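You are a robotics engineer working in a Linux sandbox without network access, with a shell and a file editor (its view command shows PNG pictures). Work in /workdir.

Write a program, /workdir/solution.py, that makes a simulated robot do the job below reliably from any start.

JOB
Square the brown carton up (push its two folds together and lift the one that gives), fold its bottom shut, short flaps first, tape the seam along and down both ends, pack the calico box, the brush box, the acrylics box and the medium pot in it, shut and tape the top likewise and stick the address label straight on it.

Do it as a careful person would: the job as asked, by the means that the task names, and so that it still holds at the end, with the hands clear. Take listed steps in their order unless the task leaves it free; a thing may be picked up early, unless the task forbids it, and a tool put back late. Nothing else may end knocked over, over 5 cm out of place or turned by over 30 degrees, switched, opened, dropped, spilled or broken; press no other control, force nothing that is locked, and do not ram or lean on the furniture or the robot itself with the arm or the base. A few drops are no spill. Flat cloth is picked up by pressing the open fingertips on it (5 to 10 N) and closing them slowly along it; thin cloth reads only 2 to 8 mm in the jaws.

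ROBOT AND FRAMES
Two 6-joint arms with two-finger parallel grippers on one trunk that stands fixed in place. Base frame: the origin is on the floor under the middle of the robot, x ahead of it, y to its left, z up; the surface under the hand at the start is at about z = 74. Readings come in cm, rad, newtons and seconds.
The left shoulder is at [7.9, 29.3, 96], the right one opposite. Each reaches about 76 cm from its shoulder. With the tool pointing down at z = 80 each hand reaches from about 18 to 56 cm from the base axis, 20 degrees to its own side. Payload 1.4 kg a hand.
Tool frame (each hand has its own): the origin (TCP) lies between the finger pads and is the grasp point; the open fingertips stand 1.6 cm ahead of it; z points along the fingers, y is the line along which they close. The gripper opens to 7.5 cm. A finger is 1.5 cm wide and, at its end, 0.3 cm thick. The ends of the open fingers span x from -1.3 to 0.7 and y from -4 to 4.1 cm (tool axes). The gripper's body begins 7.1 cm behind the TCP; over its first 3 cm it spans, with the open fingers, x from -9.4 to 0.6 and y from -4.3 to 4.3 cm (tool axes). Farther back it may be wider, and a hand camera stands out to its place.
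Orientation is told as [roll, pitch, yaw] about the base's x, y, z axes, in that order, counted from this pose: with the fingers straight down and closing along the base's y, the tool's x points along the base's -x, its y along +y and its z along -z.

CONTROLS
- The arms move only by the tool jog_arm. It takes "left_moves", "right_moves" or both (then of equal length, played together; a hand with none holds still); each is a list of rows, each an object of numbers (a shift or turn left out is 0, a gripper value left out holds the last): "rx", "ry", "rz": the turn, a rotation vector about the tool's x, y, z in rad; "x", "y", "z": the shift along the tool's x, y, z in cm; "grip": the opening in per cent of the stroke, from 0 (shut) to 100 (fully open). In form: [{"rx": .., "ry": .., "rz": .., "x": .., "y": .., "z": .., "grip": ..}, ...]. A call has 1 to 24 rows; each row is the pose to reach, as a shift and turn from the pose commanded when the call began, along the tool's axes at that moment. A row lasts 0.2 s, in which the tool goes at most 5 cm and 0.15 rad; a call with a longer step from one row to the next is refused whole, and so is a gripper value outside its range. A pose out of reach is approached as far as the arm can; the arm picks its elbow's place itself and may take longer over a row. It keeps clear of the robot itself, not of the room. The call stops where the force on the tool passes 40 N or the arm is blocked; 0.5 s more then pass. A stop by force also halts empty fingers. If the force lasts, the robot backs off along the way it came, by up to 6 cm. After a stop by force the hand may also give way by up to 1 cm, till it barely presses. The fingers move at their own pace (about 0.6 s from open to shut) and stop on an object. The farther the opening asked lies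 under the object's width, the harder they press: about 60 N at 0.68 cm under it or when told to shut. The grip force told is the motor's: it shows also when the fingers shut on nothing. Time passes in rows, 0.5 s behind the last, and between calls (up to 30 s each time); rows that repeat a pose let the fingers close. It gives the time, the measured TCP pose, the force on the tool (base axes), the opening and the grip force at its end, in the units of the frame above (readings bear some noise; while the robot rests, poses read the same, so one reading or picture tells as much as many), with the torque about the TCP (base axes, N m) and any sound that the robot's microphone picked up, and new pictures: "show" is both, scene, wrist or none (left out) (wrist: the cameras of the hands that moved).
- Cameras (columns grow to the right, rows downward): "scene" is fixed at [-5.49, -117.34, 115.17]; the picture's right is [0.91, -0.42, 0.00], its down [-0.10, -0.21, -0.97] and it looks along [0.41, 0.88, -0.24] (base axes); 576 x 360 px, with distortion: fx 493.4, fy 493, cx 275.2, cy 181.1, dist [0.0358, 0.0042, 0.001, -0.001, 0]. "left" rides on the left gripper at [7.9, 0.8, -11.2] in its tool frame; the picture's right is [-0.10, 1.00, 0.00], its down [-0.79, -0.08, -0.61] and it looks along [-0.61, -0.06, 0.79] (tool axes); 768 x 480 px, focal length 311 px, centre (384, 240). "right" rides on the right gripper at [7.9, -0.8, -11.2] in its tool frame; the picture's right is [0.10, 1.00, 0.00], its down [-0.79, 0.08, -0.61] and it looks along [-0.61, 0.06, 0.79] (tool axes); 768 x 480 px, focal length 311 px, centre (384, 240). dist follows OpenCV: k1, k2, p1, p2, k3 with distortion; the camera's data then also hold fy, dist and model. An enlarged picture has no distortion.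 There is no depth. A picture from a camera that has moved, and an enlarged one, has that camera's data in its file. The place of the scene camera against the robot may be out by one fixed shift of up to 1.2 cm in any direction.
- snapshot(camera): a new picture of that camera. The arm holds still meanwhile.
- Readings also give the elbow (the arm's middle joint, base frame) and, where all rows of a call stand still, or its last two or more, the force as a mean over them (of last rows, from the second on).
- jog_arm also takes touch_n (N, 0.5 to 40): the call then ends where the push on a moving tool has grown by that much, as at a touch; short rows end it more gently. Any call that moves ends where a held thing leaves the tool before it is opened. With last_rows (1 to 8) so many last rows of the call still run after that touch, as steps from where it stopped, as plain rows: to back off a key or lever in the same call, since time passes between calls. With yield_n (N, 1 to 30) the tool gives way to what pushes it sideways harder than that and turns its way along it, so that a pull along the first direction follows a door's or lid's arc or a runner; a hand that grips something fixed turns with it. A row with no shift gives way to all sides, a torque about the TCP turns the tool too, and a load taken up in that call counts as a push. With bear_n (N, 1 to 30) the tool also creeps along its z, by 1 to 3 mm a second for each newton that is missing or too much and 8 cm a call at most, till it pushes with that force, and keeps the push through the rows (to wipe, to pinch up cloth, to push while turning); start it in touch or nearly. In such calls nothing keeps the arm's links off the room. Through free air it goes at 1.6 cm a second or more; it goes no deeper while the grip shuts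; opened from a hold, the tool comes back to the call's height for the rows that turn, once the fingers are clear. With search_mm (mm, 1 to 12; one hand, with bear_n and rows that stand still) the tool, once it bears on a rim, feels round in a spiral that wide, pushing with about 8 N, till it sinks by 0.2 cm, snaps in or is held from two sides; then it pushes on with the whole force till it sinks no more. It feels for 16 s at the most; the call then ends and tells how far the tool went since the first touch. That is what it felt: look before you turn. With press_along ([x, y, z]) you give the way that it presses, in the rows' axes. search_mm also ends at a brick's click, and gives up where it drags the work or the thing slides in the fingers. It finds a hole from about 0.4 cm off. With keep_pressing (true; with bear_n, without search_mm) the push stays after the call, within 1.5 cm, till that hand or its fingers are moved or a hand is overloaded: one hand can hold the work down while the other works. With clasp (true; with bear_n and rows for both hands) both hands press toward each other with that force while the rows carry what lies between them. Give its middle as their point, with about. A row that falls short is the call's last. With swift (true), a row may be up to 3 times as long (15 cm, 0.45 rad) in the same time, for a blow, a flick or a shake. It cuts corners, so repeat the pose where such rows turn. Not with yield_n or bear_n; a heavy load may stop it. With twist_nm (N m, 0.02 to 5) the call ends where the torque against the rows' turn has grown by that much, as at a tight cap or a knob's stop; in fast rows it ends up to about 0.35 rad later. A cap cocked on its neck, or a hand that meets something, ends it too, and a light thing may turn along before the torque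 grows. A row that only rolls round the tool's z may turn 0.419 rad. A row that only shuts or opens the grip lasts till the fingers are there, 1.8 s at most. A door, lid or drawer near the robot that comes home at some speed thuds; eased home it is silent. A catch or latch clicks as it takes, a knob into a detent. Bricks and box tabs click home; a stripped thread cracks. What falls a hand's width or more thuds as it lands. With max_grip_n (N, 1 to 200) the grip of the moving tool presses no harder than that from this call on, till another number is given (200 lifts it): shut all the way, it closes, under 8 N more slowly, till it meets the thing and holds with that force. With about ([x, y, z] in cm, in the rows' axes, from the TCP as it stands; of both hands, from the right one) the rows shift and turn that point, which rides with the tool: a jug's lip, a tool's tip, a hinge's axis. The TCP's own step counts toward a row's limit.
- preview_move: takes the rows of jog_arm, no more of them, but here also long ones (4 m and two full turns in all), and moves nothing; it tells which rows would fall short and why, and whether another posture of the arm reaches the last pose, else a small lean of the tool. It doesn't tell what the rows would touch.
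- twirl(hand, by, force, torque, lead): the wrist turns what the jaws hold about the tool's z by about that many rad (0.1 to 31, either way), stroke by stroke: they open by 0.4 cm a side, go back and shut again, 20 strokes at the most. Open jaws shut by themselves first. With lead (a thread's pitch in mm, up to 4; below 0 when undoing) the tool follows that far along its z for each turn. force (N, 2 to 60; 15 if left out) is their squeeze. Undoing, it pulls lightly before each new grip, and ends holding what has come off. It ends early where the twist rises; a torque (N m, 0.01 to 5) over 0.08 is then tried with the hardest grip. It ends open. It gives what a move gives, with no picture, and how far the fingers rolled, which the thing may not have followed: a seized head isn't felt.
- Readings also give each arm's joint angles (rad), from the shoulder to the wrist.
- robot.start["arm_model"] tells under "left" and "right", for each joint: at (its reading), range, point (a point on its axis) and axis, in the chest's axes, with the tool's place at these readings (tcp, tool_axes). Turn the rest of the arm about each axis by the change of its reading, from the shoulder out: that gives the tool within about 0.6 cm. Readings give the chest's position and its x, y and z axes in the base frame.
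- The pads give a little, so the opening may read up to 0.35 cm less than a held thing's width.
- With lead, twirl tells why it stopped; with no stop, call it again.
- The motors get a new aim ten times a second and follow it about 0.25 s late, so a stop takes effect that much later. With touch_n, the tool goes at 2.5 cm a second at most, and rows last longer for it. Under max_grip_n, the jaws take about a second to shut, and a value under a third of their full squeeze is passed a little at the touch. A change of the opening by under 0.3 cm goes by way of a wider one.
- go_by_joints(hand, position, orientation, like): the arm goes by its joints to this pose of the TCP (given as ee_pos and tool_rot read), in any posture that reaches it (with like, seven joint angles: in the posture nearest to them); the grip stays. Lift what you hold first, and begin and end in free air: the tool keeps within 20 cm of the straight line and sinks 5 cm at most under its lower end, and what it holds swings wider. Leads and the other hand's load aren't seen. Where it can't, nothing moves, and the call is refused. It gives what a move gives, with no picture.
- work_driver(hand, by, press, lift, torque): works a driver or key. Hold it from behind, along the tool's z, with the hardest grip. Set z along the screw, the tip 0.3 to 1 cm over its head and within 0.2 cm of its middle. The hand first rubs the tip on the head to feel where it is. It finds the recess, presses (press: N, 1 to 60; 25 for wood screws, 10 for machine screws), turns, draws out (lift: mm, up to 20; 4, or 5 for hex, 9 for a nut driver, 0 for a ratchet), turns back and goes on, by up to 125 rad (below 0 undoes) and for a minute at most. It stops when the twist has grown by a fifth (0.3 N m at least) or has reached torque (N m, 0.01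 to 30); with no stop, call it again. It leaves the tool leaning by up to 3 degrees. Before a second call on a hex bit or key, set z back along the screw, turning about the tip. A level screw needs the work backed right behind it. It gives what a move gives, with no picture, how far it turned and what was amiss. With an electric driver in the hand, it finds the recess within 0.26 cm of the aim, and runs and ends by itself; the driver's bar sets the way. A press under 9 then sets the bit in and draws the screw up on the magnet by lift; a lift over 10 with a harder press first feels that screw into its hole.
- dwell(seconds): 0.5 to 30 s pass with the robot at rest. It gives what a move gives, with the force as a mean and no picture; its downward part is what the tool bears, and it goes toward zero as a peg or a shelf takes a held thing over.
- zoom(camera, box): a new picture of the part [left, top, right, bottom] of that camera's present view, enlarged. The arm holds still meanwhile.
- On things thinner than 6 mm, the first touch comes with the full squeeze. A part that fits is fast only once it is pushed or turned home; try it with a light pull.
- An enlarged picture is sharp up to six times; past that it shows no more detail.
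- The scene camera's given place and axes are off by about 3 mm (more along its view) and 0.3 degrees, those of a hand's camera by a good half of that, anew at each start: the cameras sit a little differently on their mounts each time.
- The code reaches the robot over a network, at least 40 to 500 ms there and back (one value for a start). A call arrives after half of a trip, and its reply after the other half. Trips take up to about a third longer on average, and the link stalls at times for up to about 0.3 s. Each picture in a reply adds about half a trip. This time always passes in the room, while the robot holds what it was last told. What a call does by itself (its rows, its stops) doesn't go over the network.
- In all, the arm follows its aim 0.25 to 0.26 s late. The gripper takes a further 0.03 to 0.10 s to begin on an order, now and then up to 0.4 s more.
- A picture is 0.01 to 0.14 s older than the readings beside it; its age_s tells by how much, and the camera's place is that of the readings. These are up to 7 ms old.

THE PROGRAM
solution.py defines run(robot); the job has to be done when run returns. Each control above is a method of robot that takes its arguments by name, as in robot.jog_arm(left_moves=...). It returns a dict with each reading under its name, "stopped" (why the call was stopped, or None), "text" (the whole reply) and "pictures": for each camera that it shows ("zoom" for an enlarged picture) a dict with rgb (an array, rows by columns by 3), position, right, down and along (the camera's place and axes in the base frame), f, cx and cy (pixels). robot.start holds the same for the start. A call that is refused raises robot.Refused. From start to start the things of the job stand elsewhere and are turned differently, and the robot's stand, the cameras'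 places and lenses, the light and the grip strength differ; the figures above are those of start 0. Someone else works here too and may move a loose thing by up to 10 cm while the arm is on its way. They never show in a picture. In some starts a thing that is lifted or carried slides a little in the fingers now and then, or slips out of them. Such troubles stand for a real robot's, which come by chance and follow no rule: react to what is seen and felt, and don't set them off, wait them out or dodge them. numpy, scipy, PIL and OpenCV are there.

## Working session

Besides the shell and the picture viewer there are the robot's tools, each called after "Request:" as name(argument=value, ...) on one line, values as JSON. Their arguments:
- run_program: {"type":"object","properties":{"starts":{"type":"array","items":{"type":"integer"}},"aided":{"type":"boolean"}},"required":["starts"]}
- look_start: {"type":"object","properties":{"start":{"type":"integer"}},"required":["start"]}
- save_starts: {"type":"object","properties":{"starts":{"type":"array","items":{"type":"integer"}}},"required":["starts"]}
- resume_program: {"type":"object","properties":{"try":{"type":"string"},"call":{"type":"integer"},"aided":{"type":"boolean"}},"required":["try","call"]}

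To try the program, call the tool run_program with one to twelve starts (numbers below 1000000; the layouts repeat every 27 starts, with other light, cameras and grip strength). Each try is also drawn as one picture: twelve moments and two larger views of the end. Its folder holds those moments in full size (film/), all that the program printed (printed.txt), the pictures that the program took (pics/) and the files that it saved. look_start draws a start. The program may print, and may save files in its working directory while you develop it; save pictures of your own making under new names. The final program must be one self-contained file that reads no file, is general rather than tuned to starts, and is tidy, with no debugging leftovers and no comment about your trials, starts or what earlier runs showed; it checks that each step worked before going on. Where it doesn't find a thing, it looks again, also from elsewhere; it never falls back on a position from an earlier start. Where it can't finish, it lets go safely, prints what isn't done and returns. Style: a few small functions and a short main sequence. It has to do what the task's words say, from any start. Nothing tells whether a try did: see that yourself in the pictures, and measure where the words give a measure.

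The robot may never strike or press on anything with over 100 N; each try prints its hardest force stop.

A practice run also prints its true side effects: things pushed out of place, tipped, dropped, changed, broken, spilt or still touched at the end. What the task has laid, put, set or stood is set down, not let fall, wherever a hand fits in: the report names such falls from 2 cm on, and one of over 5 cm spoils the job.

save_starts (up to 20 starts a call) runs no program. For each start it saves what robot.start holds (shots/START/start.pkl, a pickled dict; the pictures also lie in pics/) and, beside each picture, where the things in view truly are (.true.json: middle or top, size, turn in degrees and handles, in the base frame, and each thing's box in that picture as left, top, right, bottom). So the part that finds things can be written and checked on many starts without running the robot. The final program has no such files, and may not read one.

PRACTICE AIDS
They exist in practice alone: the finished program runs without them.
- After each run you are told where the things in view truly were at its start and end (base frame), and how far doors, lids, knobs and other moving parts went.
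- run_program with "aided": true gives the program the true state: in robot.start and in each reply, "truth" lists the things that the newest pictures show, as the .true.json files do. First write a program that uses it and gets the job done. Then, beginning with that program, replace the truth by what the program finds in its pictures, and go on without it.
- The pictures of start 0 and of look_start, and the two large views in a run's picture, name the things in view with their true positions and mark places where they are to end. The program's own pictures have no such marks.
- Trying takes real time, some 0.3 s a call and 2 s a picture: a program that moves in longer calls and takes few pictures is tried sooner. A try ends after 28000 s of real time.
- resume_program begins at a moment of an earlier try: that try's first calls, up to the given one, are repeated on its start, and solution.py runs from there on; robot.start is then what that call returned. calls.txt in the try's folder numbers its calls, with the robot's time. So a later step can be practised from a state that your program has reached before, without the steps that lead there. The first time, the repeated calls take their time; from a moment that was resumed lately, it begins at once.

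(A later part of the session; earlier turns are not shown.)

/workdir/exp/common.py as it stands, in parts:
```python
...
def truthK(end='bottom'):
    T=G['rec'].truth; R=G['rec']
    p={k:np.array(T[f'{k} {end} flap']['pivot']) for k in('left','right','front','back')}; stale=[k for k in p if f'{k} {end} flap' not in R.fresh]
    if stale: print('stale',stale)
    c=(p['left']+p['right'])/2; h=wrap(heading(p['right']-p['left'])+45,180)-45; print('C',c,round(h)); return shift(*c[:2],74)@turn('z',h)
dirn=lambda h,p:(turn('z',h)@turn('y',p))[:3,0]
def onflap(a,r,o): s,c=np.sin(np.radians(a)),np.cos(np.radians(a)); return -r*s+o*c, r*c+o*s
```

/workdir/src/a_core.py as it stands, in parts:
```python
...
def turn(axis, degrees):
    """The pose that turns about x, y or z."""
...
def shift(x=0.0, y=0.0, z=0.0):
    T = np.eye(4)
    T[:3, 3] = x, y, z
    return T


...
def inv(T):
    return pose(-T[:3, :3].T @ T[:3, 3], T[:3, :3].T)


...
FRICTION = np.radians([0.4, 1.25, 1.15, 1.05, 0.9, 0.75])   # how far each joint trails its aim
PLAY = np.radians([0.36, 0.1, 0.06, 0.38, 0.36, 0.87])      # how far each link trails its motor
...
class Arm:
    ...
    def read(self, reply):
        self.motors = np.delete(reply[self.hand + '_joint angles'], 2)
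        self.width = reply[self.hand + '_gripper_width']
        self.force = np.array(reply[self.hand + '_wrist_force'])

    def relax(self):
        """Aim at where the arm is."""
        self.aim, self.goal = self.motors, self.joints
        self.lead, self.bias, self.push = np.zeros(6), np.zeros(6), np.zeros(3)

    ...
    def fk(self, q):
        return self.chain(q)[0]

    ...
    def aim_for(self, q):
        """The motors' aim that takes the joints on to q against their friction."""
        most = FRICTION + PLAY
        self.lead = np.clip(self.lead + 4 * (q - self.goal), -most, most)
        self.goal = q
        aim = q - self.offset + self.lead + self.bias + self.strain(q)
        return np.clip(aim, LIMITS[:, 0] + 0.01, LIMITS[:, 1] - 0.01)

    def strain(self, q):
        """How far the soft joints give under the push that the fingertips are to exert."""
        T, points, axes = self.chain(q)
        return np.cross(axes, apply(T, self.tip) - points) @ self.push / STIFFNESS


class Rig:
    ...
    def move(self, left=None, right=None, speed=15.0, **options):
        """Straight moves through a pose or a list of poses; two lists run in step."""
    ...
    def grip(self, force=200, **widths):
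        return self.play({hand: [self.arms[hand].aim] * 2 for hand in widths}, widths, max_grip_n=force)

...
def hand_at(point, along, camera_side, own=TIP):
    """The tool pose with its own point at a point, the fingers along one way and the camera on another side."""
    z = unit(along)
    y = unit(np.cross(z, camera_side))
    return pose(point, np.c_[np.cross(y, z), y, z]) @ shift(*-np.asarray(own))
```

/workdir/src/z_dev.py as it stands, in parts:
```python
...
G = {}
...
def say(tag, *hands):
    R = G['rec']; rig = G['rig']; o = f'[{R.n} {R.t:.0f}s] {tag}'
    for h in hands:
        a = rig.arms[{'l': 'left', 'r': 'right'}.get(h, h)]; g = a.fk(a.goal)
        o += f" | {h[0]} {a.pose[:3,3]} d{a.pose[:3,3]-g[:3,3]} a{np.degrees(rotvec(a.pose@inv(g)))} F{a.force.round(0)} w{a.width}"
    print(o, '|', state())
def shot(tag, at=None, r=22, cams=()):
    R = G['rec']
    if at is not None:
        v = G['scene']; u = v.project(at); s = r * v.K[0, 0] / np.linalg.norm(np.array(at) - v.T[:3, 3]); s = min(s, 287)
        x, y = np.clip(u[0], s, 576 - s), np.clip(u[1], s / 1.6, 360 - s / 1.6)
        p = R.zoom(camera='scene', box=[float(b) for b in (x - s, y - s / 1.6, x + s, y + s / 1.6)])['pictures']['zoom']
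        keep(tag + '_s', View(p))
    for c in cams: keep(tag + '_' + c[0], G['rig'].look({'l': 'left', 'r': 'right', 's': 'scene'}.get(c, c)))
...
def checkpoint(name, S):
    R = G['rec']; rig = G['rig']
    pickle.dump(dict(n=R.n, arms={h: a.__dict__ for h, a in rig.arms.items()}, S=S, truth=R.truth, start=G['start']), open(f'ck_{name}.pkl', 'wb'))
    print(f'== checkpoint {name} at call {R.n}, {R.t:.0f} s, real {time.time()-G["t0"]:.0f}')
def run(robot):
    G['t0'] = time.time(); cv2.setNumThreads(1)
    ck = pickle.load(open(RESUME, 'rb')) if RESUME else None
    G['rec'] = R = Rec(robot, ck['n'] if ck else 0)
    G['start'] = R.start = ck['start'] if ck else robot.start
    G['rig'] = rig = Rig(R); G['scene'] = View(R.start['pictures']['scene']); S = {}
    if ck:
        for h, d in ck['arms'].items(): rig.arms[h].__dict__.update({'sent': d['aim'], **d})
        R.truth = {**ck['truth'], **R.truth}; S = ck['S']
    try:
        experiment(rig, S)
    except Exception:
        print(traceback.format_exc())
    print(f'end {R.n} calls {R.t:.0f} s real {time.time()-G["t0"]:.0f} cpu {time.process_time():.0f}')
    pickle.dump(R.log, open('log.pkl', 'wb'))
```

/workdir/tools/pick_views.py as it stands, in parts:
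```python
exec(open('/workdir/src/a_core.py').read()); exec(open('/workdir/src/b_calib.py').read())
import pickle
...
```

Request:
resume_program(try="024_start22", call=74, aided=true)

```text
start 22: the program ran to its end; ended at 180 s after 22 calls; force stops 0; side effects: kit carton is still touched; kit carton back is still touched; kit carton back bottom is still touched; kit carton front bottom is still touched; picture: runs/038_start22/film.png
truly, at the start (base frame, cm): brown carton middle [47.9, -12.0, 74.2], turned -74.0 degrees; calico box middle [40.2, 4.0, 75.8], turned 16.0 degrees; brown carton inside top [43.8, -13.2, 81.8], turned -74.0 degrees; brush box middle [38.2, 10.7, 75.0], turned 16.0 degrees; acrylics box middle [27.9, 18.3, 75.7], turned -150.0 degrees; medium pot middle [46.8, 27.6, 75.9], turned 43.0 degrees; address label middle [56.1, 14.8, 81.5], turned -74.0 degrees; brown carton left bottom flap middle [39.0, -10.9, 74.8], turned to 0.0 degrees (shut 90.0, open 0.0); brown carton front bottom flap middle [39.6, -14.4, 74.2], turned to 0.0 degrees (shut 90.0, open 0.0); brown carton left wall middle [46.9, -8.7, 74.8], turned to 2.0 degrees (shut 90.0, open 0.0); brown carton back bottom flap middle [43.7, -28.8, 75.1], turned to 0.0 degrees (shut 90.0, open 0.0); label feeder middle [59.8, 15.8, 77.7], turned -74.0 degrees; brown carton left top flap middle [54.8, -6.4, 74.8], turned to 0.0 degrees (shut 90.0, open 0.0); brown carton right bottom flap middle [45.1, -32.1, 74.4], turned to -0.0 degrees (shut 90.0, open 0.0); brown carton back wall middle [52.0, -26.4, 75.1], turned to 178.0 degrees (shut 90.0, open 0.0); brown carton front top flap middle [56.2, -9.7, 74.2], turned to 0.0 degrees (shut 90.0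, open 0.0)
truly, at the end (base frame, cm): brown carton middle [35.5, -22.8, 86.4], turned -56.0 degrees; brown carton inside top [41.9, -18.6, 90.6], turned -56.0 degrees; address label middle [56.1, 14.8, 81.5], turned -74.0 degrees; brown carton back wall middle [48.3, -14.4, 86.4], turned to 90.7 degrees (shut 90.0, open 0.0); brown carton back bottom flap middle [47.6, -14.9, 94.9], turned to 12.8 degrees (shut 90.0, open 0.0); brown carton right bottom flap middle [46.0, -24.7, 90.8], turned to 90.0 degrees (shut 90.0, open 0.0); brown carton left bottom flap middle [37.8, -12.5, 90.8], turned to 90.0 degrees (shut 90.0, open 0.0); brown carton front bottom flap middle [38.7, -20.7, 91.2], turned to 90.3 degrees (shut 90.0, open 0.0); brown carton left wall middle [35.7, -9.3, 86.4], turned to 89.3 degrees (shut 90.0, open 0.0); brown carton right wall middle [48.2, -27.9, 86.4], turned to 89.3 degrees (shut 90.0, open 0.0); brown carton back top flap middle [48.4, -14.3, 77.8], turned to -1.7 degrees (shut 90.0, open 0.0); brown carton right top flap middle [48.2, -27.9, 78.1], turned to -0.0 degrees (shut 90.0, open 0.0); brown carton left top flap middle [35.7, -9.3, 78.1], turned to -0.0 degrees (shut 90.0, open 0.0); brown carton front top flap middle [35.8, -22.6, 77.8], turned to 4.7 degrees (shut 90.0, open 0.0); label feeder middle [59.8, 15.8, 77.7], turned -74.0 degrees; carton leaflet middle [82.1, -12.1, 87.3], turned -74.0 degrees
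truly, parts that move: brown carton left bottom flap turns from 90 (shut) to 0 (open) degrees: 0 at the start, 0 to 112.9 on the way, 90 at the end; brown carton front bottom flap turns from 90 (shut) to 0 (open) degrees: 0 at the start, -1.5 to 90.3 on the way, 90.3 at the end; brown carton left wall turns from 90 (shut) to 0 (open) degrees: 2 at the start, 2 to 92.5 on the way, 89.3 at the end; brown carton back bottom flap turns from 90 (shut) to 0 (open) degrees: 0 at the start, -4.1 to 12.8 on the way, 12.8 at the end; brown carton left top flap turns from 90 (shut) to 0 (open) degrees: 0 at the start, 0 to 0 on the way, -0 at the end; brown carton right bottom flap turns from 90 (shut) to 0 (open) degrees: -0 at the start, -0 to 112.2 on the way, 90 at the end; brown carton back wall turns from 90 (shut) to 0 (open) degrees: 178 at the start, 87.5 to 178 on the way, 90.7 at the end; brown carton front top flap turns from 90 (shut) to 0 (open) degrees: 0 at the start, -0.5 to 4.7 on the way, 4.7 at the end
```

```bash
cd /workdir && ./show 3 480
```

```text
04:44:50
## runs/038_start22
[75 141s] pre | C[39.6, -21.2, 86.4] y-41 t90 W 83 97 83 B l0 r1 f0 b1 T l-0? r-0 f-0 b1
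[76 143s] 60 | C[42.2, -21.8, 86.4] y-34 t90 W 83 97 83 B l30 r30 f-1 b-1 T l-0? r-0 f-0 b1
[77 145s] 100 | l [ 35.3 -16.1  91.4] d[ 0.6  0.6 -0.8] a[ 2.4 -1.6 -0.8] F[ 0. -1.  5.] w7.46 | r [ 50.5 -20.1  91.5] d[ 0.8 -1.  -0.5] a[-3.  -1.6 -0.5] F[-0. -2.  4.] w0.0 | C[41.6, -21.4, 86.4] y-35 t90 W 88 92 88 B l106 r103 f-2 b-2 T l-0? r-0 f-0 b1
[78 147s] shut | l [ 35.3 -16.   91.2] d[ 0.6  0.6 -1.1] a[ 2.3 -1.2 -1. ] F[ 0. -1.  5.] w1.78 | r [ 50.3 -20.   91.4] d[ 0.6 -0.9 -0.5] a[-3.1 -1.  -0.7] F[-2. -1.  3.] w0.0 | C[41.5, -21.4, 86.4] y-35 t90 W 88 92 88 B l113 r103 f-2 b-2 T l-0? r-0 f-0 b1
[81 154s] roll | l [ 34.9 -15.3  92.9] d[-1.3 -0.4  0.9] a[ 0.7 -2.7 -3.1] F[-7.  2. 18.] w1.85 | r [ 49.6 -18.8  90.7] d[-0.1  0.3 -1.3] a[-1.5  1.4 -1.2] F[-1.  2.  2.] w0.0 | C[40.1, -21.6, 86.6] y-45 t90 W 92 88 92 B l89 r112 f48 b-4 T l-0? r-0 f1 b0
== checkpoint roll at call 81, 154 s, real 16
   [82] !! stopped in row 5 (left hand): the held thing left the tool; the commanded pose is now the measured one
[85 160s] take | l [ 35.  -15.4  93. ] d[-1.2 -0.5  1. ] a[-2.9  1.1 -3. ] F[-1. -2.  9.] w1.72 | r [ 46.8 -18.2  95.5] d[ 1.2 -0.3 -1. ] a[-0.8 -1.2 -2.1] F[1. 0. 9.] w0.0 | C[38.8, -22.6, 87.1] y-55 t90 W 92 88 92 B l90 r89 f59 b-1 T l-0? r-0 f0 b1
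[88 162s] free | l [ 36.5 -14.7  93.8] d[-0.2 -0.3 -0.2] a[ 0.4 -0.9  0.2] F[-0.  0. -1.] w3.0 | C[38.3, -22.7, 86.4] y-56 t90 W 90 90 90 B l87 r88 f54 b-1 T l-0 r-0 f1 b0
[89 164s] out | l [33.8 -8.4 96. ] d[ 0.   0.1 -0.4] a[ 0.9 -0.3  0.1] F[ 1. -2. -1.] w3.0 | C[38.2, -22.8, 86.4] y-56 t90 W 90 90 90 B l87 r88 f55 b-1 T l-0 r-0 f2 b0
[91 169s] pre | l [48.2 -4.4 96.2] d[-0.2 -0.1 -0.5] a[1.  0.5 0.4] F[-3.  2. -0.] w0.0 | r [ 46.4 -15.9  89.2] d[-0.5  0.5 -2.3] a[ 0.2  4.6 -2.1] F[-0. -1. 11.] w0.0 | C[35.8, -22.6, 86.4] y-56 t90 W 90 90 90 B l90 r90 f90 b-1 T l-0 r-0 f3 b0
== checkpoint pre at call 91, 169 s, real 34
[92 171s] 30 | l [44.8 -7.3 94.8] d[-0.6  0.4 -2.2] a[ 3.   2.  -0.1] F[2. 4. 1.] w0.0 | r [ 46.3 -15.9  89.1] d[-0.6  0.4 -2.5] a[ 0.2  4.8 -2.1] F[-1. -2. 12.] w0.0 | C[35.6, -22.8, 86.4] y-56 t90 W 90 90 90 B l90 r90 f90 b5 T l-0 r-0 f4 b-1
[93 173s] 60 | l [45.1 -7.9 93.6] d[ 1.2  1.7 -1.9] a[ 4.3 -0.5  3.1] F[1. 5. 2.] w0.0 | r [ 46.3 -15.9  89.1] d[-0.5  0.4 -2.5] a[ 0.2  4.9 -2.3] F[-2. -2. 13.] w0.0 | C[35.5, -22.8, 86.4] y-56 t90 W 90 90 90 B l90 r90 f90 b8 T l-0 r-0 f4 b-1
[94 176s] 95 | l [45.1 -7.9 92.1] d[ 2.   2.8 -0.3] a[ 3.7 -0.9  5.1] F[ 1.  7. 11.] w0.0 | r [ 46.3 -15.9  89. ] d[-0.6  0.4 -2.5] a[ 0.1  5.  -2.3] F[-1. -2. 12.] w0.0 | C[35.5, -22.8, 86.4] y-56 t90 W 90 90 90 B l90 r90 f90 b13 T l-0 r-0 f5 b-2
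[96 180s] held | l [45.1 -7.9 92.1] d[ 2.   2.8 -0.3] a[ 3.7 -0.9  5.1] F[ 1.  7. 11.] w0.0 | r [ 46.3 -15.9  89. ] d[-0.6  0.4 -2.5] a[ 0.1  5.  -2.3] F[-1. -2. 12.] w0.0 | C[35.5, -22.8, 86.4] y-56 t90 W 89 91 89 B l90 r90 f90 b13 T l-0 r-0 f5 b-2
== checkpoint held at call 96, 180 s, real 45
end 96 calls 180 s real 45 cpu 1
```

View /workdir/tmp/a.png

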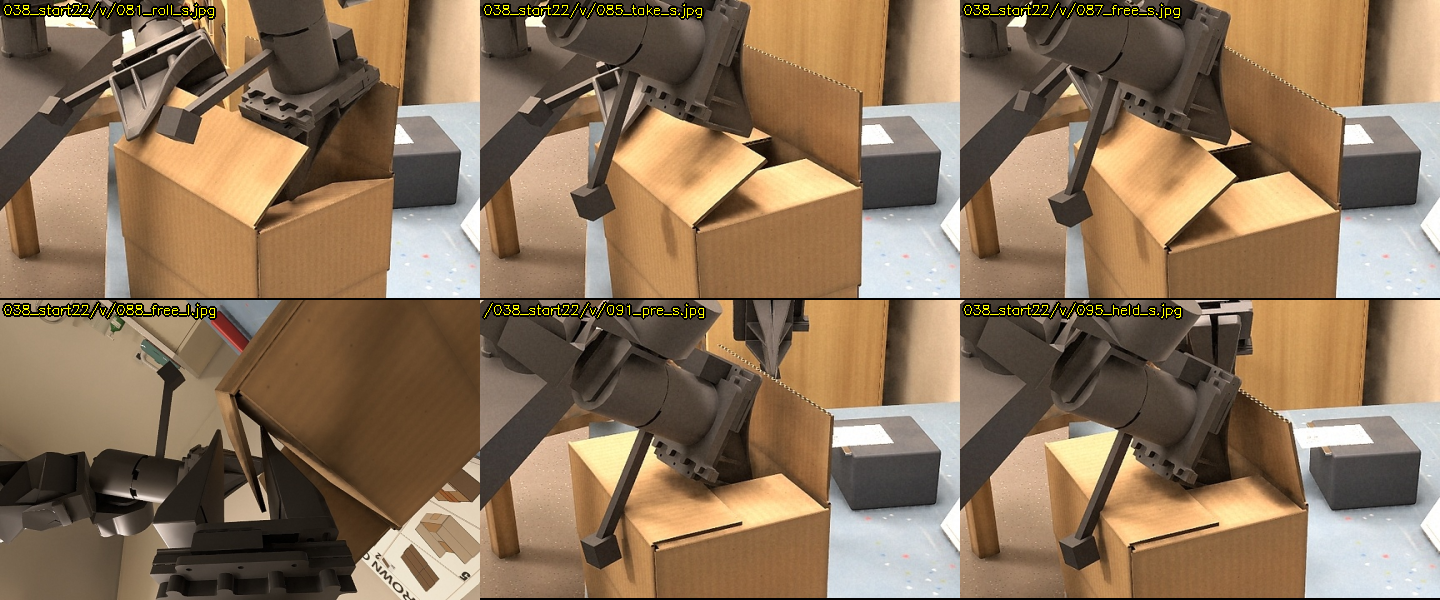

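```bash
cd /workdir && cat > exp/e25.py <<'E'
def experiment(rig,S):
    C=S['C']; L,R=rig.left,rig.right; at=[45,-14,92]; H=16.8
    def K(s,l=0): G['carton']=(C@shift(z=12.3),(s,l))
    def P(a,r,o,y): u,z=onflap(a,r,o); return np.array([11+u,y,H+z])
    def Q(a,x,r=6.0,o=0.8): u,z=onflap(a,r,o); return np.array([x,7.5+u,H+.4+z])
    nrm=lambda a,s: C[:3,:3]@[0,-s*np.cos(np.radians(a)),-np.sin(np.radians(a))]
    left=lambda a: C@hand_at(P(a,4.6,0.6,-7.4)*[-1,1,1],dirn(0,30),[0,0,-1],[0.5,0,1.6])
    roll=lambda r,up=0: C@shift(0,-7.2,H)@turn('x',-r)@shift(0,7.2,up-H)@inv(C)@left(95)
    right=lambda a: C@hand_at(P(a,5.5,0.7,np.interp(a,[0,90],[-1,1.5])),dirn(90,np.interp(a,[0,90,130],[40,68,75])),[0,-1,0])
    lright=lambda a: C@hand_at(Q(a,1)*[1,-1,1],dirn(100,35),[0,0,-1])
    lleft=lambda a: C@hand_at(Q(a,-1),dirn(-45,np.interp(a,[0,90],[20,35])),[0,0,-1])
    L.push=np.zeros(3); rig.move([roll(45,.5),roll(28,1),roll(22,2.5)],grips=dict(left=[1.8,2.5,3.5]),speed=8,hold=3); say('free','l')
    R.push=np.zeros(3); rig.move(roll(22,2.5)@shift(z=-9),right(100)@shift(z=-10),speed=8); shot('out',at,22); say('out','l'); C=S['C']=truthK(); K(85,0)
    rig.move([C@shift(-12,4,3)@inv(C)@roll(10,3),C@shift(-12,2)@inv(C)@lleft(-15),lleft(-12)],[shift(z=3)@lright(0),lright(5),lright(8)],grips=dict(left=0),hold=3); say('pre','l','r'); checkpoint('pre',S)
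    a0=-10
    for top in(0,15,35,60,80):
        L.push=5*nrm(top,1); R.push=6*nrm(top+25,-1); K(90,top+10); rig.move([lleft(a) for a in range(a0+5,top+1,5)],[lright(min(a+25,92)) for a in range(a0+5,top+1,5)],speed=8,hold=2); a0=top; shot(f'{top}',at,22); say(f'{top}','l','r')
    L.push=R.push=np.array([0,0,-9.]); rig.move(lleft(92),lright(92),hold=3); say('held','l','r'); checkpoint('held',S)
E
./mk exp/e25.py runs/038_start22/ck_roll.pkl
```

```text
04:45:28
stale ['left', 'right', 'front', 'back']
C [ 45.2 -15.8  91. ] -45
   [94] !! LR 2.3 tipA-tipA
[95 0s] 80 | l [ 45.7 -1
   [96] !! LR 1.6 tipB-tipA
[96 0s] held | l [ 45.4 
end 96 calls 0 s real 0 cpu 1
```

Request:
resume_program(try="038_start22", call=81, aided=true)

```text
start 22: the program ran to its end; ended at 177 s after 15 calls; force stops 0; side effects: kit carton front bottom is still touched; kit carton back bottom is still touched; picture: runs/039_start22/film.png
truly, at the start (base frame, cm): brown carton middle [47.9, -12.0, 74.2], turned -74.0 degrees; calico box middle [40.2, 4.0, 75.8], turned 16.0 degrees; brown carton inside top [43.8, -13.2, 81.8], turned -74.0 degrees; brush box middle [38.2, 10.7, 75.0], turned 16.0 degrees; acrylics box middle [27.9, 18.3, 75.7], turned -150.0 degrees; medium pot middle [46.8, 27.6, 75.9], turned 43.0 degrees; address label middle [56.1, 14.8, 81.5], turned -74.0 degrees; brown carton left bottom flap middle [39.0, -10.9, 74.8], turned to 0.0 degrees (shut 90.0, open 0.0); brown carton front bottom flap middle [39.6, -14.4, 74.2], turned to 0.0 degrees (shut 90.0, open 0.0); brown carton left wall middle [46.9, -8.7, 74.8], turned to 2.0 degrees (shut 90.0, open 0.0); brown carton back bottom flap middle [43.7, -28.8, 75.1], turned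 to 0.0 degrees (shut 90.0, open 0.0); label feeder middle [59.8, 15.8, 77.7], turned -74.0 degrees; brown carton left top flap middle [54.8, -6.4, 74.8], turned to 0.0 degrees (shut 90.0, open 0.0); brown carton right bottom flap middle [45.1, -32.1, 74.4], turned to -0.0 degrees (shut 90.0, open 0.0); brown carton back wall middle [52.0, -26.4, 75.1], turned to 178.0 degrees (shut 90.0, open 0.0); brown carton front top flap middle [56.2, -9.7, 74.2], turned to 0.0 degrees (shut 90.0, open 0.0)
truly, at the end (base frame, cm): brown carton middle [43.6, -21.4, 86.2], turned -41.0 degrees; calico box middle [40.2, 4.0, 75.8], turned 16.0 degrees; brush box middle [38.2, 10.7, 75.0], turned 16.0 degrees; acrylics box middle [27.9, 18.3, 75.7], turned -150.0 degrees; brown carton front bottom flap middle [44.9, -19.9, 94.4], turned to 28.3 degrees (shut 90.0, open 0.0); brown carton back bottom flap middle [53.1, -9.3, 94.6], turned to 1.3 degrees (shut 90.0, open 0.0); brown carton back wall middle [53.1, -9.3, 86.0], turned to 87.5 degrees (shut 90.0, open 0.0); brown carton right bottom flap middle [53.9, -20.2, 90.6], turned to 88.2 degrees (shut 90.0, open 0.0); brown carton left bottom flap middle [42.9, -10.3, 91.2], turned to 79.2 degrees (shut 90.0, open 0.0); brown carton left wall middle [39.9, -8.0, 86.1], turned to 92.4 degrees (shut 90.0, open 0.0); brown carton right wall middle [56.9, -22.6, 86.1], turned to 92.4 degrees (shut 90.0, open 0.0); brown carton front top flap middle [43.0, -22.1, 77.7], turned to -12.9 degrees (shut 90.0, open 0.0); brown carton right top flap middle [56.6, -22.6, 77.9], turned to 3.2 degrees (shut 90.0, open 0.0); label feeder middle [59.8, 15.8, 77.7], turned -74.0 degrees; carton leaflet middle [82.1, -12.1, 87.3], turned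 -74.0 degrees; red tape gun middle [62.5, -49.0, 76.9], turned 26.0 degrees
truly, parts that move: brown carton left bottom flap turns from 90 (shut) to 0 (open) degrees: 0 at the start, 0 to 112.9 on the way, 79.2 at the end; brown carton front bottom flap turns from 90 (shut) to 0 (open) degrees: 0 at the start, -1.5 to 48.1 on the way, 28.3 at the end; brown carton left wall turns from 90 (shut) to 0 (open) degrees: 2 at the start, 2 to 92.5 on the way, 92.4 at the end; brown carton back bottom flap turns from 90 (shut) to 0 (open) degrees: 0 at the start, -4.1 to 1.3 on the way, 1.3 at the end; brown carton left top flap turns from 90 (shut) to 0 (open) degrees: 0 at the start, 0 to 0 on the way, 0 at the end; brown carton right bottom flap turns from 90 (shut) to 0 (open) degrees: -0 at the start, -0 to 112.2 on the way, 88.2 at the end; brown carton back wall turns from 90 (shut) to 0 (open) degrees: 178 at the start, 87.5 to 178 on the way, 87.5 at the end; brown carton front top flap turns from 90 (shut) to 0 (open) degrees: 0 at the start, -13.1 to 0.7 on the way, -12.9 at the end
```

```bash
cd /workdir && ./show 3 480
```

```text
04:46:40
## runs/039_start22
[82 158s] free | l [ 35.5 -15.6  94.5] d[-0.2 -0.  -0. ] a[ 0.5 -0.5 -0.2] F[-1.  1. -1.] w3.5 | C[40.6, -21.9, 86.4] y-44 t90 W 92 88 92 B l76 r108 f22 b-2 T l-0? r-0 f0 b0
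[84 160s] out | l [30.8 -9.  98.5] d[-0.1  0.2 -0.2] a[ 0.9 -1.1 -0.7] F[ 1. -2.  0.] w3.5 | C[40.8, -22.6, 86.4] y-45 t90 W 92 88 92 B l76 r88 f21 b-2 T l-0? r-0 f0 b0
C [ 46.  -16.9  90.8] -45
[85 166s] pre | l [51.8 -8.  97. ] d[-0.2 -0.1 -0.2] a[ 0.3  0.4 -0. ] F[-4.  2. -0.] w0.0 | r [ 40.4 -24.1  97.3] d[-0.1 -0.  -0.7] a[ 0.   0.9 -0. ] F[-0. -1. -0.] w0.0 | C[40.8, -22.6, 86.4] y-45 t90 W 92 88 92 B l76 r88 f21 b-2 T l-0? r-0 f0 b0
== checkpoint pre at call 85, 166 s, real 9
[87 167s] 0 | l [50.7 -9.3 97.1] d[-0.4 -0.5 -0.4] a[-0.1  0.5 -0.5] F[7. 2. 1.] w0.0 | r [ 41.7 -23.2  96.9] d[-0.2 -0.3 -0.8] a[-0.5  1.5 -1. ] F[-6. -4.  1.] w0.0 | C[40.9, -23.3, 86.4] y-42 t90 W 92 88 92 B l76 r88 f21 b1 T l-0? r-0 f0 b1
[89 169s] 15 | l [51.1 -8.8 96.8] d[ 1.1  1.1 -0.8] a[ 1.6 -0.6  2. ] F[4. 7. 0.] w0.0 | r [ 42.6 -22.6  96.8] d[-0.2 -0.7 -0.2] a[-0.5  1.1 -1.7] F[-8. -7.  6.] w0.0 | C[41.9, -22.9, 86.4] y-40 t90 W 92 88 92 B l76 r88 f22 b1 T l-0? r-0 f-2 b4
[91 171s] 35 | l [52.  -8.1 95.8] d[ 3.4  3.2 -1.2] a[ 3.8 -3.4  6. ] F[ 5. 10.  1.] w0.0 | r [ 43.5 -21.5  96.6] d[-0.4 -0.8  1. ] a[ 0.9  1.  -2.4] F[-10. -10.  16.] w0.0 | C[42.6, -22.0, 86.3] y-40 t90 W 92 88 92 B l77 r88 f24 b0 T l-0? r-0 f-7 b12
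[93 173s] 60 | l [52.7 -7.7 95.2] d[ 5.5  5.  -0.3] a[ 4.2 -5.3  8.6] F[ 3. 16.  4.] w0.0 | r [ 44.4 -20.7  95.7] d[-0.3 -0.8  2.6] a[ 2.6 -0.2 -2.5] F[-15. -12.  24.] w0.0 | C[43.3, -21.4, 86.2] y-40 t91 W 92 88 92 B l78 r88 f25 b1 T l-0? r0 f-13 b19
[95 175s] 80 | l [53.2 -7.6 95. ] d[6.7 5.9 1.4] a[ 3.7 -7.1 10.3] F[ 2. 17.  9.] w0.0 | r [ 44.9 -20.7  95.6] d[ 0.1 -0.8  3.1] a[ 3.  -1.5 -2.7] F[-14. -11.  24.] w0.0 | C[43.6, -21.4, 86.2] y-41 t91 W 92 88 92 B l78 r88 f27 b1 T l-0? r3 f-13 b19
[96 177s] held | l [53.6 -7.6 93.7] d[7.2 6.1 1.2] a[ 4.2 -7.  11.9] F[ 4. 15. 12.] w0.0 | r [ 45.  -20.5  95.4] d[ 0.2 -0.6  3. ] a[ 3.4 -2.1 -2.4] F[-13. -11.  26.] w0.0 | C[43.6, -21.4, 86.2] y-41 t91 W 92 88 92 B l79 r88 f28 b1 T l-0? r3 f-13 b19
== checkpoint held at call 96, 177 s, real 22
end 96 calls 177 s real 22 cpu 1
```

View /workdir/tmp/a.png

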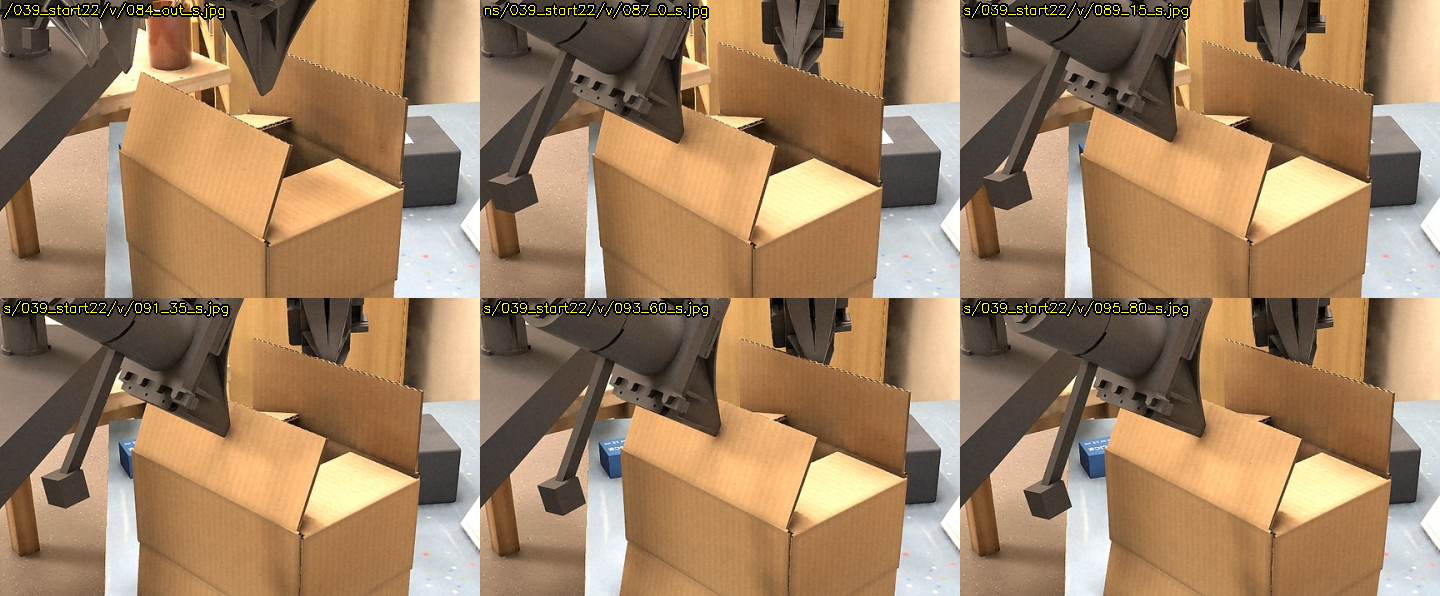

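```bash
cd /workdir
cat > exp/e23.py <<'E'
def experiment(rig,S):
    C=S['C']=shift(45.2,-16,74)@turn('z',-41); L,R=rig.left,rig.right; at=[45,-14,92]; H=16.8
    def K(s,l=0): G['carton']=(C@shift(z=12.3),(s,l))
    def P(a,r,o,y): u,z=onflap(a,r,o); return np.array([11+u,y,H+z])
    def Q(a,x,r=6,o=0.8): u,z=onflap(a,r,o); return np.array([x,7.5+u,H+.4+z])
    nrm=lambda a,s: C[:3,:3]@[0,-s*np.cos(np.radians(a)),-np.sin(np.radians(a))]
    left=lambda a: C@hand_at(P(a,4.6,0.6,-7.4)*[-1,1,1],dirn(0,30),[0,0,-1],[0.5,0,1.6])
    roll=lambda r,up=0: C@shift(0,-7.4,H+.2)@turn('x',-r)@shift(0,7.4,up-H-.2)@inv(C)@left(95)
    right=lambda a: C@hand_at(P(a,5.5,0.7,np.interp(a,[0,90],[-1.5,1.5])),dirn(90,np.interp(a,[0,90,130],[40,68,75])),[0,-1,0])
    lright=lambda a,up=0: C@shift(z=up)@hand_at(Q(a,2.5)*[1,-1,1],dirn(95,50),[0,0,-1])
    lleft=lambda a: C@hand_at(Q(a,-1),dirn(-45,np.interp(a,[0,90],[20,35])),[0,0,-1])
    K(0)
    rig.move([shift(-2,2,2)@left(-30),left(-20)],[shift(z=4)@right(-30),right(-20)],grips=dict(left=7.5,right=0),hold=3); say('pre')
    K(60); rig.move([left(a) for a in range(-10,61,10)],[right(a) for a in range(-10,61,10)],speed=6,hold=0)
    K(100); L.push=np.array([0,0,-5.]); R.push=np.array([0,0,-5.])
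    rig.move([left(a) for a in (70,80,90,95)],[right(a) for a in range(70,101,10)],speed=6); say('100','l','r')
    rig.move([roll(r) for r in (0,0,0,0,0,0)],grips=dict(left=[7.5,1.6]),hold=0)
    rig.move([roll(r) for r in range(5,46,5)],speed=6,grips=dict(left=[1.6,1.2]),hold=1); say('45','l','r')
    L.push=np.array([0,0,-2.])
    rig.move([roll(r,np.interp(r,[45,62],[0.5,2.2])) for r in (48,51,54,57,60,62)],speed=6,grips=dict(left=[1.2,.8]),hold=0); rig.grip(25,left=0); shot('roll',at,22,cams='l'); say('roll','l','r'); checkpoint('roll',S)
    G['carton']=None; R.push=np.zeros(3)
    rig.move(right=[right(100)@shift(z=-9),lright(58,3),lright(62)]); say('let go','l','r'); R.push=np.array([0,0,-6.]); rig.move(right=lright(60),speed=5); shot('take',at,22); say('take','l','r')
    L.push=np.zeros(3); rig.move(roll(55,3.8),grips=dict(left=1.8),speed=8,hold=3); shot('free',at,22);say('free','l')
    rig.move(roll(55,3.8)@shift(z=-7),speed=8); say('out','l')
    R.push=np.array([0,0,-11.])
    rig.move([C@shift(-12,4,3)@inv(C)@roll(30,3),C@shift(-12,2)@inv(C)@lleft(-20),lleft(-20)],[lright(70),lright(80),lright(92)],grips=dict(left=0),hold=3); shot('pre',at,22); say('pre','l','r'); checkpoint('pre',S)
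    a0=-15
    for top,f in((15,0),(30,5),(55,7),(90,8)):
        L.push=f*nrm(top,1); R.push=np.r_[-L.push[:2],-11]; way=range(a0+5,top+1,5); rig.move([lleft(a) for a in way],[lright(92) for a in way],speed=8); a0=top; say(f'{top}','l','r')
    shot('held',at,22); checkpoint('held',S)
E
./mk exp/e23.py runs/024_start22/ck_stand.pkl
```

```text
04:47:57
   [75] !! rE 0.6 finA-ufar
[75 0s] pre | C[39.6, -2
   [78] !! lE 0.1 finB-urgt
   [79] !! lE -0.8 finB-urgt
[79 0s] 45 | l [ 35.4 -1
   [80] !! lE -1.0 body-ulft
   [81] !! lE -1.0 body-ulft
[83 0s] roll | l [ 36.8 
   [94] !! LR 2.9 finB-body
[94 0s] 55 | l [ 46.6 -1
   [95] !! LR 1.4 finB-body
[95 0s] 90 | l [ 45.3 -1
end 96 calls 0 s real 1 cpu 2
```

Request:
resume_program(try="024_start22", call=74, aided=true)

```text
start 22: the program ran to its end; ended at 176 s after 22 calls; force stops 0; side effects: kit carton front bottom is still touched; kit carton left bottom is still touched; picture: runs/040_start22/film.png
truly, at the start (base frame, cm): brown carton middle [47.9, -12.0, 74.2], turned -74.0 degrees; calico box middle [40.2, 4.0, 75.8], turned 16.0 degrees; brown carton inside top [43.8, -13.2, 81.8], turned -74.0 degrees; brush box middle [38.2, 10.7, 75.0], turned 16.0 degrees; acrylics box middle [27.9, 18.3, 75.7], turned -150.0 degrees; medium pot middle [46.8, 27.6, 75.9], turned 43.0 degrees; address label middle [56.1, 14.8, 81.5], turned -74.0 degrees; brown carton left bottom flap middle [39.0, -10.9, 74.8], turned to 0.0 degrees (shut 90.0, open 0.0); brown carton front bottom flap middle [39.6, -14.4, 74.2], turned to 0.0 degrees (shut 90.0, open 0.0); brown carton left wall middle [46.9, -8.7, 74.8], turned to 2.0 degrees (shut 90.0, open 0.0); brown carton back bottom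 flap middle [43.7, -28.8, 75.1], turned to 0.0 degrees (shut 90.0, open 0.0); label feeder middle [59.8, 15.8, 77.7], turned -74.0 degrees; brown carton left top flap middle [54.8, -6.4, 74.8], turned to 0.0 degrees (shut 90.0, open 0.0); brown carton right bottom flap middle [45.1, -32.1, 74.4], turned to -0.0 degrees (shut 90.0, open 0.0); brown carton back wall middle [52.0, -26.4, 75.1], turned to 178.0 degrees (shut 90.0, open 0.0); brown carton front top flap middle [56.2, -9.7, 74.2], turned to 0.0 degrees (shut 90.0, open 0.0)
truly, at the end (base frame, cm): brown carton middle [48.2, -18.8, 86.3], turned -82.0 degrees; calico box middle [39.7, 11.8, 75.8], turned 0.0 degrees; brush box middle [38.7, 15.3, 75.0], turned 0.0 degrees; acrylics box middle [27.9, 18.3, 75.7], turned -150.0 degrees; medium pot middle [46.8, 27.6, 75.9], turned 43.0 degrees; address label middle [56.1, 14.8, 81.5], turned -74.0 degrees; brown carton left bottom flap middle [54.2, -10.5, 92.0], turned to 84.0 degrees (shut 90.0, open 0.0); brown carton front bottom flap middle [47.6, -18.9, 94.9], turned to 7.6 degrees (shut 90.0, open 0.0); brown carton left wall middle [54.2, -6.7, 87.3], turned to 90.2 degrees (shut 90.0, open 0.0); brown carton front top flap middle [49.2, -18.7, 77.7], turned to -0.4 degrees (shut 90.0, open 0.0); brown carton right bottom flap middle [56.1, -25.3, 92.8], turned to 72.0 degrees (shut 90.0, open 0.0); brown carton left top flap middle [55.2, -6.5, 79.1], turned to 0.2 degrees (shut 90.0, open 0.0); brown carton back bottom flap middle [62.3, -16.8, 96.8], turned to -1.3 degrees (shut 90.0, open 0.0); brown carton right wall middle [57.3, -28.8, 87.2], turned to 90.2 degrees (shut 90.0, open 0.0); brown carton back wall middle [63.3, -16.7, 88.2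], turned to 89.8 degrees (shut 90.0, open 0.0); brown carton right top flap middle [58.2, -28.7, 79.1], turned to -0.0 degrees (shut 90.0, open 0.0)
truly, parts that move: brown carton left bottom flap turns from 90 (shut) to 0 (open) degrees: 0 at the start, 0 to 112.1 on the way, 84 at the end; brown carton front bottom flap turns from 90 (shut) to 0 (open) degrees: 0 at the start, -1.7 to 59.3 on the way, 7.6 at the end; brown carton left wall turns from 90 (shut) to 0 (open) degrees: 2 at the start, 2 to 92.5 on the way, 90.2 at the end; brown carton back bottom flap turns from 90 (shut) to 0 (open) degrees: 0 at the start, -1.7 to 0.9 on the way, -1.3 at the end; brown carton left top flap turns from 90 (shut) to 0 (open) degrees: 0 at the start, 0 to 0.2 on the way, 0.2 at the end; brown carton right bottom flap turns from 90 (shut) to 0 (open) degrees: -0 at the start, -0 to 103 on the way, 72 at the end; brown carton back wall turns from 90 (shut) to 0 (open) degrees: 178 at the start, 87.5 to 178 on the way, 89.8 at the end; brown carton front top flap turns from 90 (shut) to 0 (open) degrees: 0 at the start, -0.6 to 0.9 on the way, -0.4 at the end
```

```bash
cd /workdir && ./show 3 480
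```

```text
04:49:31
## runs/040_start22
[75 141s] pre | C[39.6, -21.2, 86.4] y-41 t90 W 83 97 83 B l0 r1 f0 b1 T l-0? r-0 f-0 b1
[77 145s] 100 | l [ 35.5 -16.   91.5] d[ 0.9  0.7 -0.7] a[ 2.3 -1.8 -1. ] F[ 0. -1.  5.] w7.46 | r [ 51.3 -20.2  92.1] d[ 1.6 -1.1  0.2] a[-3.3 -3.7 -0.8] F[ 0. -2.  5.] w0.0 | C[41.6, -21.5, 86.4] y-35 t90 W 92 88 92 B l104 r96 f-2 b-1 T l-0? r-0 f-0 b1
[79 152s] 45 | l [ 35.  -15.7  91.8] d[-0.3  0.3 -0.1] a[ 1.9 -1.8 -0.7] F[-4.  4. 12.] w1.25 | r [ 50.5 -19.9  91.6] d[ 0.7 -0.8 -0.3] a[-3.  -1.2 -0.9] F[ 0. -1.  3.] w0.0 | C[40.4, -21.2, 86.4] y-41 t90 W 92 88 92 B l103 r103 f38 b-1 T l-0? r-0 f1 b-0
[83 155s] roll | l [ 35.1 -14.7  92.4] d[-1.5 -0.3 -0.2] a[ 0.6 -1.3 -4. ] F[-1. -1.  6.] w0.3 | r [ 50.2 -19.2  91.5] d[ 0.4 -0.1 -0.4] a[-1.7 -0.4 -1.1] F[ 0. -1.  3.] w0.0 | C[39.6, -21.1, 86.5] y-47 t90 W 92 88 92 B l90 r103 f59 b-1 T l-0 r-0 f0 b-0
== checkpoint roll at call 83, 155 s, real 26
[84 159s] let go | l [ 36.2 -14.4  92.9] d[-0.5 -0.   0.3] a[-0.7 -1.2 -2.1] F[-0. -0.  4.] w0.3 | r [ 44.3 -20.7  95.1] d[-0.3 -0.1 -0.7] a[-0.5  0.9  0.3] F[ 1. -1.  2.] w0.0 | C[40.7, -20.8, 87.0] y-45 t92 W 92 88 92 B l90 r89 f59 b-1 T l-0 r-0 f0 b2
[86 160s] take | l [ 36.1 -14.4  92.7] d[-0.5  0.   0.1] a[-0.6 -1.3 -2.1] F[-0. -1.  4.] w0.3 | r [ 44.  -20.6  94.9] d[-0.6  0.1 -1. ] a[-0.   1.9 -0. ] F[ 0. -0.  2.] w0.0 | C[40.7, -20.8, 87.0] y-45 t92 W 92 88 92 B l90 r89 f59 b-1 T l-0 r-0 f0 b3
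[88 162s] free | l [ 37.8 -13.4  94.1] d[0.4 0.1 0.2] a[-0.5 -0.7  0.2] F[-1. -1. -1.] w1.82 | C[42.7, -19.4, 87.4] y-43 t94 W 92 88 92 B l88 r88 f36 b-1 T l-0 r-0 f-1 b2
[89 164s] out | l [34.8 -7.1 95.4] d[ 0.1  0.3 -0.5] a[ 0.8 -0.5 -0. ] F[ 1. -2. -1.] w1.82 | C[38.2, -14.0, 88.9] y-52 t100 W 91 89 91 B l87 r87 f29 b-1 T l0 r-0 f-1 b1
[91 168s] pre | l [50.3 -5.9 95.7] d[-0.8  0.1 -1.2] a[1.6 3.9 1. ] F[-4.  1. -2.] w0.3 | r [ 41.5 -21.3  88.3] d[-3.9 -1.5 -4.5] a[-4.8 11.7 -1.9] F[-0. -1.  1.] w0.0 | C[51.4, -14.0, 89.8] y-84 t85 W 90 90 90 B l84 r72 f8 b-1 T l0 r-0 f-1 b1
== checkpoint pre at call 91, 168 s, real 44
[92 170s] 15 | l [48.1 -8.6 95.9] d[-0.6  0.1 -1.7] a[2.  3.1 0.6] F[ 0.  0. -2.] w0.3 | r [ 41.4 -21.3  88.2] d[-4.  -1.5 -4.6] a[-4.8 11.8 -1.7] F[-0.  1.  2.] w0.0 | C[49.2, -16.4, 89.5] y-85 t84 W 90 90 90 B l84 r72 f8 b-1 T l0 r-0 f-1 b1
[93 172s] 30 | l [47.3 -9.4 95.6] d[-0.5  0.5 -1.6] a[2.7 2.9 1.5] F[ 1.  3. -1.] w0.3 | r [ 41.9 -21.   88.2] d[-3.5 -1.2 -4.6] a[-5.  10.6 -1.9] F[-2. -3.  1.] w0.0 | C[48.4, -16.9, 88.7] y-83 t84 W 90 90 90 B l84 r72 f8 b-1 T l0 r-0 f-1 b1
[94 174s] 55 | l [ 46.6 -10.3  93.9] d[ 0.3  1.2 -1.9] a[2.7 3.1 2.6] F[1. 6. 3.] w0.33 | r [ 41.4 -21.   87.9] d[-3.9 -1.2 -4.9] a[-4.8 11.6 -2. ] F[-5. -2. -1.] w0.0 | C[47.9, -17.6, 86.9] y-81 t85 W 90 90 90 B l84 r72 f8 b-1 T l0 r-0 f-0 b1
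[95 176s] 90 | l [ 46.6 -11.2  92.8] d[1.3 1.5 0.1] a[1.2 1.1 3.3] F[-1.  6. 10.] w0.3 | r [ 40.8 -21.1  87.7] d[-4.6 -1.3 -5.1] a[-5.4 13.2 -1.9] F[-2. -1.  1.] w0.0 | C[48.2, -18.8, 86.3] y-82 t83 W 90 90 90 B l84 r72 f8 b-1 T l0 r-0 f-0 b1
== checkpoint held at call 96, 176 s, real 55
end 96 calls 176 s real 55 cpu 1
```

View /workdir/tmp/a.png

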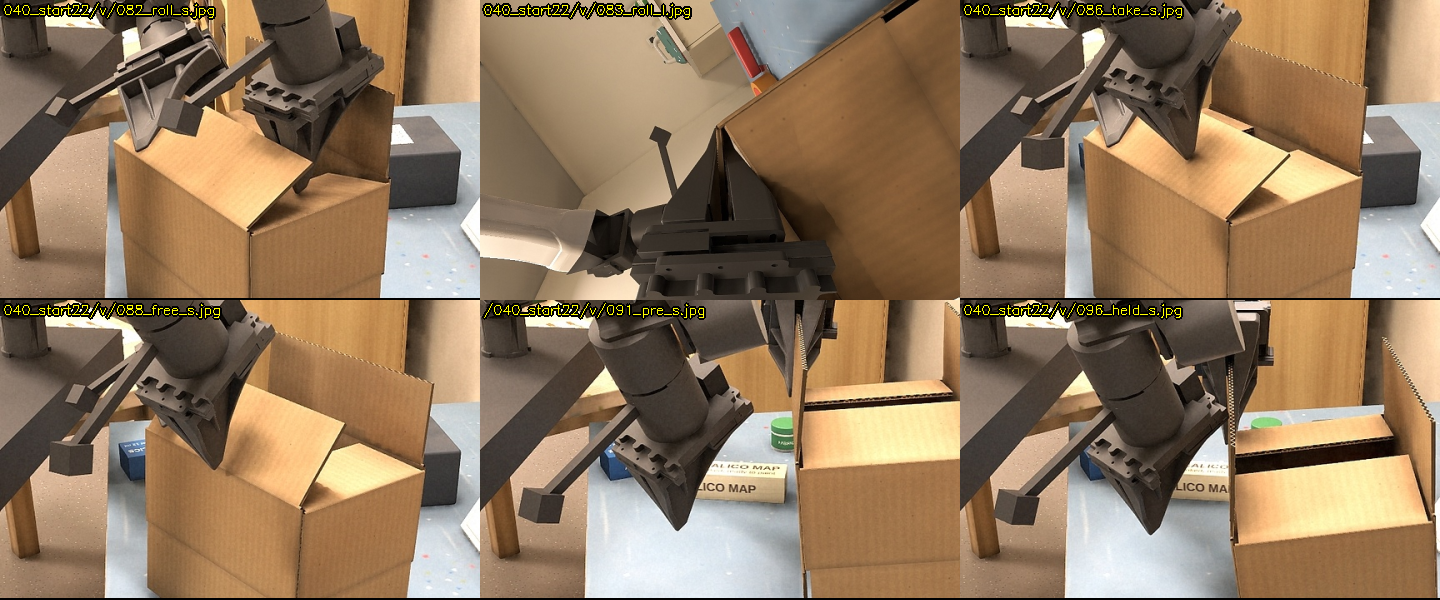

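```bash
cd /workdir && python3 - <<'E'
s=open('src/a_core.py').read()
s=s.replace('''        most = FRICTION + PLAY
        self.lead = np.clip(self.lead + 4 * (q - self.goal), -most, most)
        self.goal = q
        aim = q - self.offset + self.lead + self.bias + self.strain(q)
''','''        most, give = FRICTION + PLAY, self.strain(q)
        self.lead = np.clip(self.lead + 4 * (q - self.goal) + give - self.give, -most, most)
        self.goal, self.give = q, give
        aim = q - self.offset + self.lead + self.bias + give
''').replace("self.lead, self.bias, self.push = np.zeros(6), np.zeros(6), np.zeros(3)","self.lead, self.bias, self.give = np.zeros((3, 6))\n        self.push = np.zeros(3)")
open('src/a_core.py','w').write(s)
s=open('src/z_dev.py').read()
s=s.replace("rig.arms[h].__dict__.update({'sent': d['aim'], **d})","a = rig.arms[h]; a.__dict__.update({'sent': d['aim'], **d}); a.give = d.get('give', a.strain(a.goal))")
open('src/z_dev.py','w').write(s)
E
cat > exp/e26.py <<'E'
def experiment(rig,S):
    C=S['C']; L,R=rig.left,rig.right; at=[45,-14,92]; H=16.8
    def P(a,r,o,y): u,z=onflap(a,r,o); return np.array([11+u,y,H+z])
    def Q(a,x,r=6,o=0.8): u,z=onflap(a,r,o); return np.array([x,7.5+u,H+.4+z])
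    nrm=lambda a,s: C[:3,:3]@[0,-s*np.cos(np.radians(a)),-np.sin(np.radians(a))]
    right=lambda a: C@hand_at(P(a,5.5,0.7,np.interp(a,[0,90],[-1.5,1.5])),dirn(90,np.interp(a,[0,90,130],[40,68,75])),[0,-1,0])
    lright=lambda a,up=0: C@shift(z=up)@hand_at(Q(a,2,7.5,.35)*[1,-1,1],dirn(90,20),[0,0,-1],[0.6,0,-0.4])
    lleft=lambda a: C@hand_at(Q(a,-2.5),dirn(-40,np.interp(a,[0,90],[20,35])),[0,0,-1])
    G['carton']=None; R.push=np.zeros(3); L.push=np.array([0,0,-4.]); g=L.fk(L.goal)
    rig.move([g,g],[right(100)@shift(z=-9),lright(58,3)]); say('let go','l','r'); C=truthK()
    rig.move(right=lright(58),speed=6,hold=0); R.push=np.array([0,0,-7.]); rig.move(right=lright(60),hold=2); shot('take',at,22); say('take','l','r')
    p=L.pose if not G.get('dry') else g; out=shift(*1.5*C[:3,:3]@[0,.85,.5])
    L.push=np.zeros(3); rig.move([p,p,out@p],grips=dict(left=[1.8]),speed=5,hold=2); shot('free',at,22);say('free','l')
    rig.move(out@p@shift(z=-7),speed=8); say('out','l')
    R.push=np.array([0,0,-10.])
    rig.move([shift(*C[:3,:3]@[-12,4,3])@p,C@shift(-12,2)@inv(C)@lleft(-20),lleft(-25)],[lright(70),lright(80),lright(90)],grips=dict(left=0),hold=3); shot('pre',at,22); say('pre','l','r'); C=S['C']=truthK(); checkpoint('pre',S)
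    a0=-15; g=R.fk(R.goal)
    for top,f in((15,0),(30,5),(55,7)):
        L.push=f*nrm(top,1); R.push=np.r_[-L.push[:2],-10]; way=range(a0+5,top+1,5); rig.move([lleft(a) for a in way],[g for a in way],speed=8); a0=top; say(f'{top}','l','r')
    shot('55',at,22); checkpoint('55',S)
E
./mk exp/e26.py runs/040_start22/ck_roll.pkl
```

```text
04:50:10
stale ['left', 'right', 'front', 'back']
C [ 44.9 -15.6  90.9] -47
stale ['left', 'right', 'front', 'back']
C [ 44.9 -15.6  90.9] -47
end 96 calls 0 s real 0 cpu 1
```

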